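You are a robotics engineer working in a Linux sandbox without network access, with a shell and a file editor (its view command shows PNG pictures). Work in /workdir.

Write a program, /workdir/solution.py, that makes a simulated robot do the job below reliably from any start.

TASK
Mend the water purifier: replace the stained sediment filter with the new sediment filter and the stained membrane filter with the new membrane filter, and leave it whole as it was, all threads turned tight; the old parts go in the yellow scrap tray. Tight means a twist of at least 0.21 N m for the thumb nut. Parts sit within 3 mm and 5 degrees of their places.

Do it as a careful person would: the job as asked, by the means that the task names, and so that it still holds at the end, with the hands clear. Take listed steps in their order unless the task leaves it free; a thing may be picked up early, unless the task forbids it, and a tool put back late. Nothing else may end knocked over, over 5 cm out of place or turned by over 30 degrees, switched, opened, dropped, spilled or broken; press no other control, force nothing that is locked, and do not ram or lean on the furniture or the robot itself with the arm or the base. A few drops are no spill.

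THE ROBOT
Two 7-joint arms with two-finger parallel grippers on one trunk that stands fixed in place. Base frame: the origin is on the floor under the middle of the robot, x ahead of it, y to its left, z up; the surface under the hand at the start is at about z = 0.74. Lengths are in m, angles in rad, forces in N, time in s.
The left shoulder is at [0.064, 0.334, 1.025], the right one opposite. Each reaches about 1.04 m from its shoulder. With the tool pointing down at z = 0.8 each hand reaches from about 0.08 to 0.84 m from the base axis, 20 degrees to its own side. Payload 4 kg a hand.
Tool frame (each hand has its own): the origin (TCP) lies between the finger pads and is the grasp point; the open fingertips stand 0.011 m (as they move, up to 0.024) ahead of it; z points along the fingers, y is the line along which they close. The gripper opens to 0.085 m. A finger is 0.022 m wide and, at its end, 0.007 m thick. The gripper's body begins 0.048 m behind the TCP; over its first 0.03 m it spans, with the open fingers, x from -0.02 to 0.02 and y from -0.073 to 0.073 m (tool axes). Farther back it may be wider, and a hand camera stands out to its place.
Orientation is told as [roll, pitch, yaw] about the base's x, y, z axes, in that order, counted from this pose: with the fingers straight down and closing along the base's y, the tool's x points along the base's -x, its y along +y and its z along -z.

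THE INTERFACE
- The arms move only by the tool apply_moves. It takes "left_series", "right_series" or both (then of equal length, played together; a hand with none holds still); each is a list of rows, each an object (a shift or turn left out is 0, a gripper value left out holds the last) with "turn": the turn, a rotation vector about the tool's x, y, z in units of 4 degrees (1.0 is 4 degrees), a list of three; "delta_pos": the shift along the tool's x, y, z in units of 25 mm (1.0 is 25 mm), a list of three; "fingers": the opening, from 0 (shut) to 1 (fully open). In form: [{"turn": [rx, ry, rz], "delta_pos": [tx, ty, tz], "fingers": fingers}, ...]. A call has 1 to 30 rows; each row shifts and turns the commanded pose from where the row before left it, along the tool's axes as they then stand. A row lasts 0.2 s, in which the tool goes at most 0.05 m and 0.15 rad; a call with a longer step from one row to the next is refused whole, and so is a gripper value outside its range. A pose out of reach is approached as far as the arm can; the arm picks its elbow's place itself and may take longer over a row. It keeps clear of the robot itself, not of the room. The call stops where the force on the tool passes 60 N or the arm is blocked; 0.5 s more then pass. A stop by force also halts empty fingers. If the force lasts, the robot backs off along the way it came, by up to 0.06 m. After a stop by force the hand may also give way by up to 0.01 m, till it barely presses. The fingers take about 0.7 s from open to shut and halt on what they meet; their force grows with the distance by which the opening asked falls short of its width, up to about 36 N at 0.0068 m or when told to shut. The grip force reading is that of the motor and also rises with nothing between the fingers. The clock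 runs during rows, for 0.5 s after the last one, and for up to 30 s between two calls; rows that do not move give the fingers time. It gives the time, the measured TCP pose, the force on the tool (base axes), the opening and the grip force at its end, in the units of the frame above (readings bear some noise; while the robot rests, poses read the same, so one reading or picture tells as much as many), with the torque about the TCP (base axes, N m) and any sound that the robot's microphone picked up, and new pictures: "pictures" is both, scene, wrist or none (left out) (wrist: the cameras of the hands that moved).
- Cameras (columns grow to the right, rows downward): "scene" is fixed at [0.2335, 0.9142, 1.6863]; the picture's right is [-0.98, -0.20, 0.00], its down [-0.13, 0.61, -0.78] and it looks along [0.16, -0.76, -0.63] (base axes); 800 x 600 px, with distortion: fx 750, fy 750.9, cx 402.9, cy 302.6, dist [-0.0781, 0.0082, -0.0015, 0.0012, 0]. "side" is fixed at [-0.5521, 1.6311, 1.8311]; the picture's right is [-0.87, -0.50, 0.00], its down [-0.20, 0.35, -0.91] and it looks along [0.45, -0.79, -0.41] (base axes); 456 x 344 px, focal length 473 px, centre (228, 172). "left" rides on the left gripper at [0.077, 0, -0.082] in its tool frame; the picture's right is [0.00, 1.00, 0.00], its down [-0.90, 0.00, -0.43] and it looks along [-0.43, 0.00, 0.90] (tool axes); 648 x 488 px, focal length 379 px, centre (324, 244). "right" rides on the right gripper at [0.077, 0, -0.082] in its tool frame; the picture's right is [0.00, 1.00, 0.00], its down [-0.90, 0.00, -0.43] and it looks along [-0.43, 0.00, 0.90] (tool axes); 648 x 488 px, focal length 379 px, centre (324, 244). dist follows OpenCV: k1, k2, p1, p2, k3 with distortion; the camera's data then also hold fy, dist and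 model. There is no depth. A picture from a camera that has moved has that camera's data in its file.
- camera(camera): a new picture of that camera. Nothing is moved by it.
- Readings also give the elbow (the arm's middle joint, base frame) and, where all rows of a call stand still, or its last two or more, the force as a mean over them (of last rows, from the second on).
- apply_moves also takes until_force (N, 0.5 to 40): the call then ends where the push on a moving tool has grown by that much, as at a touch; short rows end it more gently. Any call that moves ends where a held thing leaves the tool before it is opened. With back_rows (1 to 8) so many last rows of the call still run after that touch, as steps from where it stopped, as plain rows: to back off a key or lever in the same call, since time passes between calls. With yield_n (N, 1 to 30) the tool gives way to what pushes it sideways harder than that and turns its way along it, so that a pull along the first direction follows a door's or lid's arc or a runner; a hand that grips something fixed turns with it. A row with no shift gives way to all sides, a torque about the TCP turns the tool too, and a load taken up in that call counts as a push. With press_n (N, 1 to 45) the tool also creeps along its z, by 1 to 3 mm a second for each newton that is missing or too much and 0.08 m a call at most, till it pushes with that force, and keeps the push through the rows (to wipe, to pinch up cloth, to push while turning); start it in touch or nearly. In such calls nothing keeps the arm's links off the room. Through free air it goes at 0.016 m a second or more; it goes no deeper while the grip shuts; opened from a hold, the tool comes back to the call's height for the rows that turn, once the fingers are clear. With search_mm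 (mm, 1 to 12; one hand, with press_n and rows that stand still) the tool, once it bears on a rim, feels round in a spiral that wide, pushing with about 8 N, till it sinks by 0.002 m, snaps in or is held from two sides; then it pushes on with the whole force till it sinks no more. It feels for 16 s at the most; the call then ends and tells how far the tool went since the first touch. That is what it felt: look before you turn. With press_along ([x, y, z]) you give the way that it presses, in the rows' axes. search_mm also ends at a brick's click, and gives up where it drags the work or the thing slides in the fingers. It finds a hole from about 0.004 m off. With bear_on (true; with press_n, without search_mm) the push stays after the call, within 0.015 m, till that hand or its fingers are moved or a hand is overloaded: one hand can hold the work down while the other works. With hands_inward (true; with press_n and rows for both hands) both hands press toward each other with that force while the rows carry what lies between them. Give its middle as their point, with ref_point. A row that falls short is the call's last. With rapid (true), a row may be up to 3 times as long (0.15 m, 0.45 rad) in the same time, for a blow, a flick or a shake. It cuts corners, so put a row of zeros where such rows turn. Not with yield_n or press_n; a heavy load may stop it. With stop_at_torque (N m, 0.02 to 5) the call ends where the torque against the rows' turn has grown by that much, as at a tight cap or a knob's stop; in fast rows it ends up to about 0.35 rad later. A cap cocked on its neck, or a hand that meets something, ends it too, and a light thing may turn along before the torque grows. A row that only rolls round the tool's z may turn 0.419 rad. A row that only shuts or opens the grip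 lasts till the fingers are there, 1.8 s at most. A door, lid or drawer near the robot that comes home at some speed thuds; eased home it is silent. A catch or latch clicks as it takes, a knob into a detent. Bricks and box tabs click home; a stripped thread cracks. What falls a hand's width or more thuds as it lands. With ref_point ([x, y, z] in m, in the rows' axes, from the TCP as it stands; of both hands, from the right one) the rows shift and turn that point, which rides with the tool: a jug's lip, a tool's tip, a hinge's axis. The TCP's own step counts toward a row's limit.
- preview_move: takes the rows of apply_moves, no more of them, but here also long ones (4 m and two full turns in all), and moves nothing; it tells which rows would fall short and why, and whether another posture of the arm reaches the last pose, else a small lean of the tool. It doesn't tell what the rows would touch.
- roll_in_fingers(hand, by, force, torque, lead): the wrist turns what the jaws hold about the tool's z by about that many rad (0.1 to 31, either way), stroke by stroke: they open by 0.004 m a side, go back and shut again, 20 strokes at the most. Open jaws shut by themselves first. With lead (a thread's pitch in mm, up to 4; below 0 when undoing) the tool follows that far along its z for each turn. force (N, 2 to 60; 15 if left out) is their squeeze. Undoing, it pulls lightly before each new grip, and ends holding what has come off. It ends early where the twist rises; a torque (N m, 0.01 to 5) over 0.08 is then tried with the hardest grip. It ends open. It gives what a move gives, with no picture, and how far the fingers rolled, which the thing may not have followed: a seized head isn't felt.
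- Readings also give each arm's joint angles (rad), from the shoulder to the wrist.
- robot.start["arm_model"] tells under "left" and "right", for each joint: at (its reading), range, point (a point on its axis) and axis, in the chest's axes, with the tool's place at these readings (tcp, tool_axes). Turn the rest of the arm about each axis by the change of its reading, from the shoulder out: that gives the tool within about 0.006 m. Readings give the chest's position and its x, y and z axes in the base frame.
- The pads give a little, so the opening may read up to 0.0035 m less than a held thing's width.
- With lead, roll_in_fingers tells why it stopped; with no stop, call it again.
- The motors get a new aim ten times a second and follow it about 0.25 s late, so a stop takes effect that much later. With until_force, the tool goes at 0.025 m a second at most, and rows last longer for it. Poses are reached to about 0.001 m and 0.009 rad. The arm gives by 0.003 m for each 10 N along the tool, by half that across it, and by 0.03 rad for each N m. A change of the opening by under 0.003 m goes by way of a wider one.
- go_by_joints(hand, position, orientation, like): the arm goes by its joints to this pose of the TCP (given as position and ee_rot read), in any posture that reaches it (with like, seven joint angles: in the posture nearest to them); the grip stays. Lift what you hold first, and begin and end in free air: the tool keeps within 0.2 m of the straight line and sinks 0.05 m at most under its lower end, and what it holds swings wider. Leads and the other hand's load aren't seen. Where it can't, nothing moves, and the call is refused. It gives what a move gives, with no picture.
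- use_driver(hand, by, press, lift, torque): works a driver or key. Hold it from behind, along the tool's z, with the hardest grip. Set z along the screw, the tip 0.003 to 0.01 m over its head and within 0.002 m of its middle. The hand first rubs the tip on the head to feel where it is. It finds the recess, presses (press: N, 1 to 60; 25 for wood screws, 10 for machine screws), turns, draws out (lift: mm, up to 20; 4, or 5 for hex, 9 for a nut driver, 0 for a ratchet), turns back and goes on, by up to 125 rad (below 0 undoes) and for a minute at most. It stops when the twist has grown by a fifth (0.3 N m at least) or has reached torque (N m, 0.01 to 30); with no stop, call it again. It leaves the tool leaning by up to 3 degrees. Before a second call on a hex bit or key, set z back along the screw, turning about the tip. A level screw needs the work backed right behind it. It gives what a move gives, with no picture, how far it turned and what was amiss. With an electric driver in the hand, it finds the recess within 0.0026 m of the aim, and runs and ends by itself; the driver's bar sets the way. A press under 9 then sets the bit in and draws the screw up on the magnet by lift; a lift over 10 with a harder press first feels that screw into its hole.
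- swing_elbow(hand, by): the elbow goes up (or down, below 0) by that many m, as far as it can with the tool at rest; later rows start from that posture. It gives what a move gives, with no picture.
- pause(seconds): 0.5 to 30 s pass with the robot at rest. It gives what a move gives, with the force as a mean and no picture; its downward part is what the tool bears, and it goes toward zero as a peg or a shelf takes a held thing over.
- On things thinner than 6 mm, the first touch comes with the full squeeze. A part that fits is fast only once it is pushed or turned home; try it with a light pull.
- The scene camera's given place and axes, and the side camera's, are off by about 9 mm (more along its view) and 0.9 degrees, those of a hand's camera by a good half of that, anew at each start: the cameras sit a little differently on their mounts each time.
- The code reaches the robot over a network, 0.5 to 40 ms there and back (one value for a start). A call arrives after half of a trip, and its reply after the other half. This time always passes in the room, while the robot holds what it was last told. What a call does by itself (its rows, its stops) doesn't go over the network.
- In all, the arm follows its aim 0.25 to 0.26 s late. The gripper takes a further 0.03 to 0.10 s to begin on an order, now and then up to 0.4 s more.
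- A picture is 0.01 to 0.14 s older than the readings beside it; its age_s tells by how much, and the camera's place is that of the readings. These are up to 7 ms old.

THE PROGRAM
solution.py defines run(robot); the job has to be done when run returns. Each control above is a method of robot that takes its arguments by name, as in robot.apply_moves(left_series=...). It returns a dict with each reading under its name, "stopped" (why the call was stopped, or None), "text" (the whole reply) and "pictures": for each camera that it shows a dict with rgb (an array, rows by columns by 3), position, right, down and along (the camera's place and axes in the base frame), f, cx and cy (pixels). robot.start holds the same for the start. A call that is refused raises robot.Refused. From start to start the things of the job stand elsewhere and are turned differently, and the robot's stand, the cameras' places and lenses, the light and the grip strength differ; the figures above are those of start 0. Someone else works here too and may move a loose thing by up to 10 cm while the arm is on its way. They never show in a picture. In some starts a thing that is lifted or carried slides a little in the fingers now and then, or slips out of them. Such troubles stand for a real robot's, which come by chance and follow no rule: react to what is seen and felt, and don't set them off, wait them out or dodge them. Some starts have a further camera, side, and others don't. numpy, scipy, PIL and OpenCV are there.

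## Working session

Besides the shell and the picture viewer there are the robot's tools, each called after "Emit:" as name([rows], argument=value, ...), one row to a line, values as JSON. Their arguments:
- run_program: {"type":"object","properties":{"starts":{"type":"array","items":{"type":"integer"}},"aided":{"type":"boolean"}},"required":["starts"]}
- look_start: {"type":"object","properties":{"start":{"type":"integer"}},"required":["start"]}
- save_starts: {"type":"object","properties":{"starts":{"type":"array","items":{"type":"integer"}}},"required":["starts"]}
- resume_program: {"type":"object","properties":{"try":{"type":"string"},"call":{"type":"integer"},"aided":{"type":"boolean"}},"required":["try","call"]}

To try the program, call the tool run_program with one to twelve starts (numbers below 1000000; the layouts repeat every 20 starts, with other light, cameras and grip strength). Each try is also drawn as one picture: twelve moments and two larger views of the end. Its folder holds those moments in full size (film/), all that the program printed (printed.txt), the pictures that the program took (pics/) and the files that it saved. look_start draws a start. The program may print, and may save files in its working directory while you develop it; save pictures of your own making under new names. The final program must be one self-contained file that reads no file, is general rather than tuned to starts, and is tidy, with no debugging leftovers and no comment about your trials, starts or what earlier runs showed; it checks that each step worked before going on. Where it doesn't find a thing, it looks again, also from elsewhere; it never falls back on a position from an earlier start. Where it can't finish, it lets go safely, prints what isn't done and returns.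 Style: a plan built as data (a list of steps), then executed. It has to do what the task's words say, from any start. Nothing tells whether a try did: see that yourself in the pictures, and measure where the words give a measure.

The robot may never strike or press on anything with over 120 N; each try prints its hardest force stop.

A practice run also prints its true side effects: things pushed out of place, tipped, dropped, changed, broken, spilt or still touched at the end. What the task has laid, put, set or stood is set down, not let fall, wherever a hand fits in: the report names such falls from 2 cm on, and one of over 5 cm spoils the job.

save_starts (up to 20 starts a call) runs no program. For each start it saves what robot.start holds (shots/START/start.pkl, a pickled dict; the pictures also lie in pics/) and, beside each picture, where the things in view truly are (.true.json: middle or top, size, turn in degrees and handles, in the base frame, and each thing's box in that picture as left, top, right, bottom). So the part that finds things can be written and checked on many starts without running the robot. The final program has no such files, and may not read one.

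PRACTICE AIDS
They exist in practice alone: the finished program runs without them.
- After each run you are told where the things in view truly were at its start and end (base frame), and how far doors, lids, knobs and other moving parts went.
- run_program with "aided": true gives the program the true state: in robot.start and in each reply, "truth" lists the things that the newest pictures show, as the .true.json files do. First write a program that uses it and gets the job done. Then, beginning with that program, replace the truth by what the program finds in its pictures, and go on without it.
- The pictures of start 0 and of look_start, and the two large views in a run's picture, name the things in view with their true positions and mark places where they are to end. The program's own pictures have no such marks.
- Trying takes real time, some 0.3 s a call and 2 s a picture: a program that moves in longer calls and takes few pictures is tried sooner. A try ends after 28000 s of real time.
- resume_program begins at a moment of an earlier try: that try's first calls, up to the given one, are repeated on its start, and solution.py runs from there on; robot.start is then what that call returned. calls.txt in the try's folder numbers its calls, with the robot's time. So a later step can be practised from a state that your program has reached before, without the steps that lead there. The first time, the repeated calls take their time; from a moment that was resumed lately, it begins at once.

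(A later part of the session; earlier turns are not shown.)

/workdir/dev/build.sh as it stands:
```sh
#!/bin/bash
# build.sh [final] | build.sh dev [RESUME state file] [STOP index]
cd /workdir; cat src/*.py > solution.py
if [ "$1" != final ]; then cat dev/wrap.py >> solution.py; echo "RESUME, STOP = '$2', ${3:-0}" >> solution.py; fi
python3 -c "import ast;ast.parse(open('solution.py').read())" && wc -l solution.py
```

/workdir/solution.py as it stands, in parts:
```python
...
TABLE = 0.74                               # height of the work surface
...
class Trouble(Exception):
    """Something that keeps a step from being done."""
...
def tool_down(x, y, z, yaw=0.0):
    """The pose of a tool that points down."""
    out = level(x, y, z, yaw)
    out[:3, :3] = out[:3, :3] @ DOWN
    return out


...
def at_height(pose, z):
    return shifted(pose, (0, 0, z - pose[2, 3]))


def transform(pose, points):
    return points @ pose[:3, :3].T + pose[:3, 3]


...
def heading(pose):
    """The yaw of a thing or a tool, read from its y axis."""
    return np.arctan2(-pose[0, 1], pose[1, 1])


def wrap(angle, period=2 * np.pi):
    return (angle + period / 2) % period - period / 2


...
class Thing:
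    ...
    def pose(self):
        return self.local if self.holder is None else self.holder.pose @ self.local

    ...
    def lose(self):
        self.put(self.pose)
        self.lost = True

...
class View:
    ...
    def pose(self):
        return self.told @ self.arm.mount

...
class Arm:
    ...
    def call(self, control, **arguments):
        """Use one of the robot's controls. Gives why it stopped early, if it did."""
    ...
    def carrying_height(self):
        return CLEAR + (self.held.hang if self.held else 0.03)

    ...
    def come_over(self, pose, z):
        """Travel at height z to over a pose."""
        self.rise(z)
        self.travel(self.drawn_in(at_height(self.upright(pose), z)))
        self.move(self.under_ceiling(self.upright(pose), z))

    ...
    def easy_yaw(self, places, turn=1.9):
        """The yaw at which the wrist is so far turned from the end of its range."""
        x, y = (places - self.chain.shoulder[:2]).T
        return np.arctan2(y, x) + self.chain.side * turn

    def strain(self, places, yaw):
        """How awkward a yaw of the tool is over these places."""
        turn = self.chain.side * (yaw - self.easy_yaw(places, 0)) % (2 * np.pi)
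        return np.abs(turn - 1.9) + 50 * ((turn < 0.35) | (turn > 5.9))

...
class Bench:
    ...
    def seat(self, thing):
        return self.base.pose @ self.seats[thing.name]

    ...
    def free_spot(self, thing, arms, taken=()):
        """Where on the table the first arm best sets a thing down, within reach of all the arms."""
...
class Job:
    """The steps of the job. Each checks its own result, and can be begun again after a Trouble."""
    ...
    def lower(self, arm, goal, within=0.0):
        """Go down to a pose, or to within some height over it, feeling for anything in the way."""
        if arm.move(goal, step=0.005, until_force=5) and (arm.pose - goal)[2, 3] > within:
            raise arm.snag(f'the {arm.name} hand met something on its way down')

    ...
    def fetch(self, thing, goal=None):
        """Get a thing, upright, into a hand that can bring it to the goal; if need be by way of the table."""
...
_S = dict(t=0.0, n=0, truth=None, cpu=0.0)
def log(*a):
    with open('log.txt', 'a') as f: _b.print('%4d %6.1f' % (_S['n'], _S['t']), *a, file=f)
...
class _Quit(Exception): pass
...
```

```bash
cd /workdir && cat src/d_find.py && sed -n 1,166p src/c_vision.py
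```

```text
CELL = 0.003
XS, YS = np.arange(0.1, 0.9, CELL), np.arange(-0.7, 0.5, CELL)      # the grid laid over the table
GRID = lattice(XS, YS).reshape(len(XS), len(YS), 2)


def ramp(value, low, high):
    return np.clip((value - low) / (high - low), 0, 1)


def likeness(colours, look):
    """How much each cell of a plan picture has a look: a hue, 'white', or 'dark' or 'pale' against its surround."""
    hue, saturation, value = cv2.split(cv2.cvtColor(colours, cv2.COLOR_RGB2HSV))
    if look == 'dark':
        return ramp(value / (cv2.GaussianBlur(value, (0, 0), 0.035 / CELL) + 0.01), 0.8, 0.5)
    if look == 'white':
        return ramp(value, 0.35, 0.55) * ramp(saturation, 0.3, 0.15)
    if look == 'pale':
        return ramp(value - cv2.GaussianBlur(value, (0, 0), 0.01 / CELL), 0, 0.07) * ramp(saturation, 0.3, 0.15)
    middle, spread = HUES[look]
    near = np.exp(-0.5 * (wrap(hue - middle, 360) / spread) ** 2)
    return near * ramp(saturation, 0.22, 0.42) * ramp(value, 0.08, 0.16)


def candidates(kind, parts, views, others, floor, allowed, count=4):
    """The poses on the allowed cells of a level floor at which a kind's marks, and its parts', agree with the views."""
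    if not allowed.any():
        return []
    marks = [(look, round(floor + local[2, 3] + z, 3), turned(points, heading(local)) + local[:2, 3])
             for each, local in [(kind, frame())] + [(part.kind, part.local) for part in parts]
             for look, z, points in each.marks]
    heights = {mark[1] for mark in marks}
    plans = dict(zip(heights, zip(*(view.plans(GRID, heights, others) for view in views))))
    size = max(np.hypot(*mark[2].T).max() for mark in marks)
    pad, maps = int(size / CELL) + 2, {}
    for look, z in {mark[:2] for mark in marks}:
        total, seen_by = 0.003, 0.01
        for colours, seen in plans[z]:
            like = likeness(colours, look.lstrip('-'))
            total, seen_by = total + seen * (1 - like if look[0] == '-' else like), seen_by + seen
        maps[look, z] = np.pad((total / seen_by).astype(np.float32), pad)
    stride = 2 if size > 0.1 else 1
    xs, ys = XS[::stride], YS[::stride]
    best, best_yaw = np.full((len(xs), len(ys)), -np.inf), np.zeros((len(xs), len(ys)))
    for yaw in np.arange(0, kind.period + 1e-6, 0.003 * (1 + stride) / size):
        score = 0
        for look, z, points in marks:
            cells = np.round(turned(points, yaw) / CELL).astype(int) + pad
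            total = sum(maps[look, z][i:i + len(XS):stride, j:j + len(YS):stride] for i, j in cells)
            score = score + np.log(0.15 + total / len(cells))
        better = score > best
        best[better], best_yaw[better] = score[better], yaw
    best[~allowed[::stride, ::stride]] = -np.inf
    poses = []
    while len(poses) < count and best.max() > -np.inf:
        i, j = np.unravel_index(best.argmax(), best.shape)
        poses.append(level(xs[i], ys[j], floor, best_yaw[i, j]))
        best[np.hypot(xs[:, None] - xs[i], ys - ys[j]) < 0.02] = -np.inf
    return poses


def height_map(things):
    """How high the things stand over each cell of the grid."""
    heights = np.zeros((len(XS), len(YS)), np.float32)
    for thing in things:
        for solid in thing.kind.solids:
            corners = transform(thing.body, solid.corners())
            cells = np.round((corners[:, 1::-1] - (YS[0], XS[0])) / CELL).astype(np.int32)
            cover = cv2.fillConvexPoly(np.zeros_like(heights), cv2.convexHull(cells), corners[:, 2].max() - TABLE)
            heights = np.maximum(heights, cover)
    return heights


def around(pose, radius):
    """The cells of the grid within some distance of a pose."""
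    return np.hypot(XS[:, None] - pose[0, 3], YS - pose[1, 3]) < radius


def disc(radius):
    cells = int(radius / CELL)
    return np.hypot(*np.ogrid[-cells:cells + 1, -cells:cells + 1]) < cells + 0.5


def distance_to(cells):
    """The distance from each cell of the grid to the marked ones; below 0 within them."""
    return (ndimage.distance_transform_edt(~cells) - ndimage.distance_transform_edt(cells)) * CELL


def lookup(grid, places, points):
    """The least value of a grid under a set of points, laid out at each of the places."""
    cells = np.round((places[:, None] + points - (XS[0], YS[0])) / CELL).astype(int)
    return grid[cells[..., 0].clip(0, len(XS) - 1), cells[..., 1].clip(0, len(YS) - 1)].min(1)


class Table:
    """Where the table is bare, and what stands on and around it besides the things of the job."""

    def __init__(self, views, scene):
        beside = distance_to(height_map(scene) > 0)
        self.bare = np.zeros(beside.shape, bool)
        steps = []
        for view in views:
            (colours, seen), = view.plans(GRID, [TABLE])
            _, saturation, value = cv2.split(cv2.cvtColor(colours, cv2.COLOR_RGB2HSV))
            step = np.abs(np.gradient(np.log(cv2.GaussianBlur(value, (0, 0), 0.7) + 0.05)))
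            plain = seen & (saturation < 0.3) & (value > 0.25) & (np.hypot(*step) < 0.035) & (beside > 0)
            regions, _ = ndimage.label(ndimage.binary_opening(plain, disc(0.01)))
            touching = np.bincount(regions[beside < 0.025], minlength=regions.max() + 1) > 60
            self.bare |= touching[regions] & (regions > 0)
            steps.append(np.ma.array(step, mask=[~seen] * 2))
        front, wall = (self.border(steps, beside < 0, axis) for axis in (0, 1))
        self.wall = YS[wall]
        self.top = (XS[:, None] > XS[front + 1]) & (YS > YS[wall + 1])
        self.bare = ndimage.binary_closing(self.bare, disc(0.007)) & self.top
        self.clutter = np.where(ndimage.binary_opening(~self.bare & (beside > 0.015), disc(0.007)), 0.22, 0.0)
        self.clutter[:front + 6] = 0.0

    @staticmethod
    def border(steps, taken, axis):
        """The first long straight edge before the things: the table's front (axis 0) or the wall's foot (1)."""
        lines = np.ma.array([np.ma.median(step[axis], axis=1 - axis) for step in steps]).mean(0).filled(1.0)
        first = np.flatnonzero(taken.any(1 - axis))[0]
        return max(np.flatnonzero(lines[:first] > 0.04), default=0)


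# ---------------------------------------------------------------- vision

class View:
    """A hand camera's picture, with its colour cast and brightness evened out."""

    def __init__(self, picture, arm):
        rgb = cv2.GaussianBlur(picture['rgb'].astype(np.float32), (0, 0), 0.8)
        sample = rgb[:320:4, ::4].reshape(-1, 3)
        bright = sample.mean(1)
        grey = (np.ptp(sample, axis=1) < 0.25 * bright) & (bright > 0.5 * np.percentile(bright, 90)) & (bright < 245)
        self.image = rgb * (0.62 / np.median(sample[grey] if grey.any() else sample + 1, axis=0))
        self.told = frame(picture['position'])
        self.told[:3, :3] = np.c_[picture['right'], picture['down'], picture['along']]
        self.focal, self.centre = picture['f'], np.array([picture['cx'], picture['cy']]) - 0.5
        self.arm = arm
        self.hand = [(arm.pose, finger_solids(arm.opening))]
        if arm.held:
            self.hand.append((arm.held.body, arm.held.kind.solids))

    @property
    def pose(self):
        return self.told @ self.arm.mount

    def project(self, points, pose=None):
        local = transform(np.linalg.inv(self.pose if pose is None else pose), points)
        return self.focal * local[..., :2] / np.maximum(local[..., 2:], 1e-3) + self.centre

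    def inside(self, pixels, border=3):
        return ((pixels >= border) & (pixels <= np.array(self.image.shape[1::-1]) - 1 - border)).all(-1)

    def colours(self, pixels):
        return cv2.remap(self.image, pixels.astype(np.float32), None, cv2.INTER_LINEAR, borderMode=cv2.BORDER_REPLICATE)

    def cast(self, pixels, things):
        """For each pixel: at what depth it shows one of the things or the hand, and what paint it shows."""
        rays = np.c_[(pixels - self.centre) / self.focal, np.ones(len(pixels))]
        depth, paint = np.full(len(rays), np.inf), np.tile(PAINT['table'], (len(rays), 1))
        for body, solids in [(thing.body, thing.kind.solids) for thing in things] + self.hand:
            camera = np.linalg.inv(body) @ self.pose
            ways = rays @ camera[:3, :3].T
            for solid in solids:
                reach, light = solid.hit(camera[:3, 3], ways)
                nearer = reach < depth
                depth[nearer], paint[nearer] = reach[nearer], np.outer(light[nearer], PAINT[solid.paint])
        return depth, paint

    def shows(self, thing, scene):
        """Whether a thing ought to be in plain sight."""
        pixels = self.project(transform(thing.body, np.array([(0, 0, 0), (0, 0, thing.kind.top)])))
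        return (self.inside(pixels, 40).all() and np.linalg.norm((self.pose - thing.pose)[:3, 3]) < 0.45
                and len(self.expected_edges([thing], scene)[0]) > 30)

    def steps(self, pixels, gaps, things):
        """The steps in colour that the things make across these pixels, and which of them are plain to see."""
        ahead, behind = np.split(self.cast(np.concatenate([pixels + gaps, pixels - gaps]), things)[1], 2)
        return ahead - behind, np.nan_to_num(np.linalg.norm(ahead - behind, axis=1)) > 0.15

    def expected_edges(self, group, scene):
        """The visible edges of a group of things: points, normals in the picture, and steps in colour."""
        points, ways = [], []
        for thing in group:
            body = thing.body
            eye = transform(np.linalg.inv(body), self.pose[:3, 3])
            for solid in thing.kind.solids:
                step = 5 * np.linalg.norm(eye - (*solid.at, solid.top)) / self.focal
                point, way = solid.outline(eye, step)
                points.append(transform(body, point))
                ways.append(way @ body[:3, :3].T)
        points, ways = np.concatenate(points), np.concatenate(ways)
        pixels = self.project(points)
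        normals = (self.project(points + 1e-5 * ways) - pixels)[:, ::-1] * (1, -1)
        normals /= np.linalg.norm(normals, axis=1, keepdims=True) + 1e-12
        things = group + [thing for thing in scene if thing not in group]
        keep = np.flatnonzero(self.inside(pixels))
        for gap in (0.03, 2.0):
            steps, shows = self.steps(pixels[keep], gap * normals[keep], things)
            keep, steps = keep[shows], steps[shows]
        return points[keep], normals[keep], steps

    def found_edges(self, points, normals, steps, reach, faint):
        """Where, along its normal, each expected edge shows in the picture, and how clearly (1 is plain)."""
        pixels = self.project(points)
        offsets = np.arange(-reach - 1.5, reach + 1.6, 0.5)
        lines = pixels[:, None] + offsets[:, None] * normals[:, None]
        across = normals[:, None, ::-1] * (1, -1)
        profile = sum(self.colours(lines + side * across) for side in (-1.5, 0, 1.5)) / 3
        signal = (profile * steps[:, None]).sum(2) / (steps ** 2).sum(1, keepdims=True)
        slope = (signal[:, 3:] - signal[:, :-3]) / 1.5
        if faint:
            slope = np.maximum(slope, -0.5 * slope)
        offsets = offsets[:-3] + 0.75
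        peak = np.zeros(slope.shape, bool)
        peak[:, 1:-1] = (slope[:, 1:-1] >= slope[:, 2:]) & (slope[:, 1:-1] > slope[:, :-2])
        merit = np.where(peak, np.clip(slope, 0, 0.3) * (1 - 0.5 * (offsets / (reach + 1)) ** 2), 0)
        rows, best = np.arange(len(points)), merit.argmax(1).clip(1, len(offsets) - 2)
        before, top, after = (slope[rows, best + k] for k in (-1, 0, 1))
        shift = offsets[best] + 0.25 * np.clip((before - after) / np.minimum(before - 2 * top + after, -1e-6), -2, 2)
        clear = np.where(peak[rows, best], np.clip((top - 0.02) / 0.08, 0, 3), 0)
        return pixels + shift[:, None] * normals, clear

    def plans(self, grid, heights, things=()):
        """The picture laid onto a grid at each of the heights, and what the hand and the things leave in sight."""
        coarse = lattice(*(np.arange(0, size, 4) for size in self.image.shape[:2]))[:, ::-1]
        depths = self.cast(coarse, things)[0].reshape(-1, (self.image.shape[1] + 3) // 4)
        for z in heights:
            points = np.dstack([grid, np.full(grid.shape[:2], z)])
            pixels = self.project(points)
            seen = self.inside(pixels)
            columns, rows = (pixels[seen] / 4).astype(int).T
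            seen[seen] = depths[rows, columns] > (points[seen] - self.pose[:3, 3]) @ self.pose[:3, 2] - 0.01
            yield self.colours(pixels), seen


ON_TABLE = (0.02, 0.02, 1e-6, 1e-6, 1e-6, 0.3)
PROPPED = (0.02, 0.02, 0.01, 0.1, 0.1, 0.3)
FIXED = (1e-6,) * 6
MOUNT_PLAY = (0.005,) * 3 + (0.01,) * 3


def fit(thing, views, scene, play=ON_TABLE, calibrate=False, reaches=(14, 7, 3, 2)):
    """Move a thing, with all that it holds, onto its edges in the views.

    play is how freely it may shift and turn along its own axes. With calibrate, the
    camera's place on the hand is fitted too. Gives the share of the expected edges that
    were found, along whichever of its x and y axes they tell less about.
    """
    group = [thing] + [other for other in scene if other.holder is thing]
    arm = views[0].arm
    scale = np.r_[play, MOUNT_PLAY if calibrate else []]
    scale[5] *= thing.kind.period > 0
    support = 0.0
    for reach in reaches:
        matches = []
        for view in views:
            points, normals, steps = view.expected_edges(group, scene)
            if len(points):
                pixels, clear = view.found_edges(points, normals, steps, reach, thing.kind.faint)
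                strength = np.minimum(np.linalg.norm(steps, axis=1), 0.8)
                matches.append((view, transform(np.linalg.inv(thing.pose), points), normals, pixels, clear, strength))
        if sum(len(match[1]) for match in matches) < 20:
            return 0.0
        clear, strength = (np.concatenate([match[k] for match in matches]) for k in (4, 5))

        def misses(x):
            step = x * scale
            pose = thing.pose @ frame(step[:3], step[3:6])
            mount = frame(step[6:9], step[9:]) if calibrate else np.eye(4)
            return np.concatenate([(view.project(transform(pose, points), view.pose @ mount) - pixels) * normals
                                   for view, points, normals, pixels, _, _ in matches]).sum(1)

        x = np.zeros(len(scale))
        miss = misses(x)
        slopes = np.array([(misses(0.01 * unit) - miss) / 0.01 for unit in np.eye(len(x))]).T
        for width in np.geomspace(reach, max(0.7, reach / 6), 8):
            weight = clear * strength / (1 + ((miss + slopes @ x) / width) ** 2) ** 2
            x = -np.linalg.solve(slopes.T @ (weight[:, None] * slopes) + np.eye(len(x)), slopes.T @ (weight * miss))
        found = np.minimum(clear, 1) * (np.abs(misses(x)) < 1.5)
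        telling = strength[:, None] * (slopes[:, :2] / np.abs(slopes[:, :2]).max(0)) ** 2
        support = (found @ telling / np.maximum(telling.sum(0), 3)).min()
        step = x * scale
        thing.local = thing.local @ frame(step[:3], step[3:6])
        if calibrate:
            arm.mount = arm.mount @ frame(step[6:9], step[9:])
    return support
```

```bash
cd /workdir && cat > dev/x13.py <<'EOF'
_done = set()
def fumble(self, thing, k):
    B = self.bench
    arm = self.fetch(thing, B.seat(thing))
    if (thing.name, k) in _done:
        print('on purpose: recovered', thing.name, k); return
    rng = np.random.default_rng([SEED, _S['seed'], k])
    spot = B.free_spot(thing, [arm]); seat = B.seat(thing)
    s = rng.choice([0, rng.uniform(0.0, .5), rng.uniform(.3, 1), 1]) if 'new' not in thing.name else 1
    xy = (1 - s) * seat[:2, 3] + s * spot[:2, 3]
    yaw = heading(seat) + s * wrap(heading(spot) - heading(seat), np.pi)
    yaw = min((yaw, yaw + np.pi), key=lambda y: arm.strain(xy, y)) if thing.kind.period else arm.easy_yaw(xy)
    arm.come_over(tool_down(*xy, 1, yaw), arm.carrying_height())
    way = np.r_[spot[:2, 3] - seat[:2, 3], 0]; way *= rng.choice((-1, 1)) * 0.012 / np.linalg.norm(way)
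    if s in (0, 1):
        low = (seat[2, 3] + .02 if s == 0 else TABLE + .04) + thing.hang
        self.lower(arm, at_height(arm.aim, rng.uniform(min(low, arm.aim[2, 3]), arm.aim[2, 3])))
        way = np.r_[rng.normal(0, .001, 2), 0.002]
    _done.add((thing.name, k)); _S['bad'] = 0
    arm.held = None; thing.lose()
    arm.call('apply_moves', **{arm.name + '_series': [dict(delta_pos=(way @ arm.aim[:3, :3] / .025).tolist(), fingers=arm.hold.opening / .085)] * 4})
    arm.aim = arm.pose
    raise Trouble('dropped on purpose %s %d s=%.2f from %s call %d' % (thing.name, k, s, thing.pose[:3, 3] * 1000, _S['n']))
_find = Job.find
def _findw(self, thing):
    try: _find(self, thing)
    finally:
        name = thing.name.replace('new ', ''); name = 'thumb nut' if 'nut' in name else 'link pipe' if 'pipe' in name else name
        others = [t for t in self.bench.things.values() if t is not thing and t.kinds is thing.kinds]
        xs = [x for x in _S['truth'] or [] if x['name'] == name and all(np.linalg.norm(t.middle - x['centre']) > .008 for t in others)]
        inv = np.linalg.inv(self.bench.base.pose)
        print('on purpose: lies at', *[(np.round(transform(inv, np.array(x['centre'])) * 1000).astype(int).tolist(), x.get('tilt')) for x in xs], 'LOST' if thing.lost else 'kind %d err %s' % (thing.kinds.index(thing.kind), [np.round((thing.middle - x['centre']) * 1000).astype(int).tolist() for x in xs]))
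Job.find = _findw
SEED = 1
P, Q, N = 'first pipe', 'second pipe', 'second nut'
def many(name, n): return [(fumble, name, k) for k in range(n)]
PLANS = dict(P=many(Q, 5) + [(Job.put_in, Q)],
    N=[(Job.lay_aside, Q), (Job.unscrew, N)] + many(N, 5),
    C=PLAN[1:7] + many('clamp plate', 3),
    F=many('new sediment filter', 3),
    S=PLAN[1:8] + many('stained membrane filter', 3))
WHICH = {(0.518, -0.078): 'P', (0.52, -0.16): 'P', (0.479, -0.105): 'P', (0.444, -0.081): 'P', (0.42, -0.062): 'N', (0.491,-0.079): 'N', (0.413, -0.071): 'N', (0.506, -0.091): 'C', (0.513, -0.142): 'C', (0.463, -0.13): 'S', (0.57, -0.176): 'F', (0.528, -0.059): 'S'}
_runx = run
def run(robot):
    global PLAN
    if robot.start['t'] > 1: key = KEY
    else:
        c = [x for x in robot.start['truth'] if x['name'] == 'purifier base'][0]['centre'][:2]
        key = min(WHICH, key=lambda k: np.hypot(*np.subtract(k, c)))
    _S['seed'] = list(WHICH).index(key)
    PLAN = [(Job.survey,)] + PLANS[WHICH[key]] + [(Job.withdraw,)]
    _runx(robot)
MAXN = 600
def print(*a):
    log('PRINT', *a); _b.print('%.0f' % _S['t'], *[str(x).replace('on purpose', '').replace('fumble: ', '') for x in a]); _S['bad'] = _S.get('bad', 0) + ('purpose' not in a[0])
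    if _S['bad'] > 3 or 'nowhere' in a[0]: raise _Quit()
EOF
dev/build.sh dev && cat dev/x13.py >> solution.py && python3 -c "import solution"
```

```text
1696 solution.py
```

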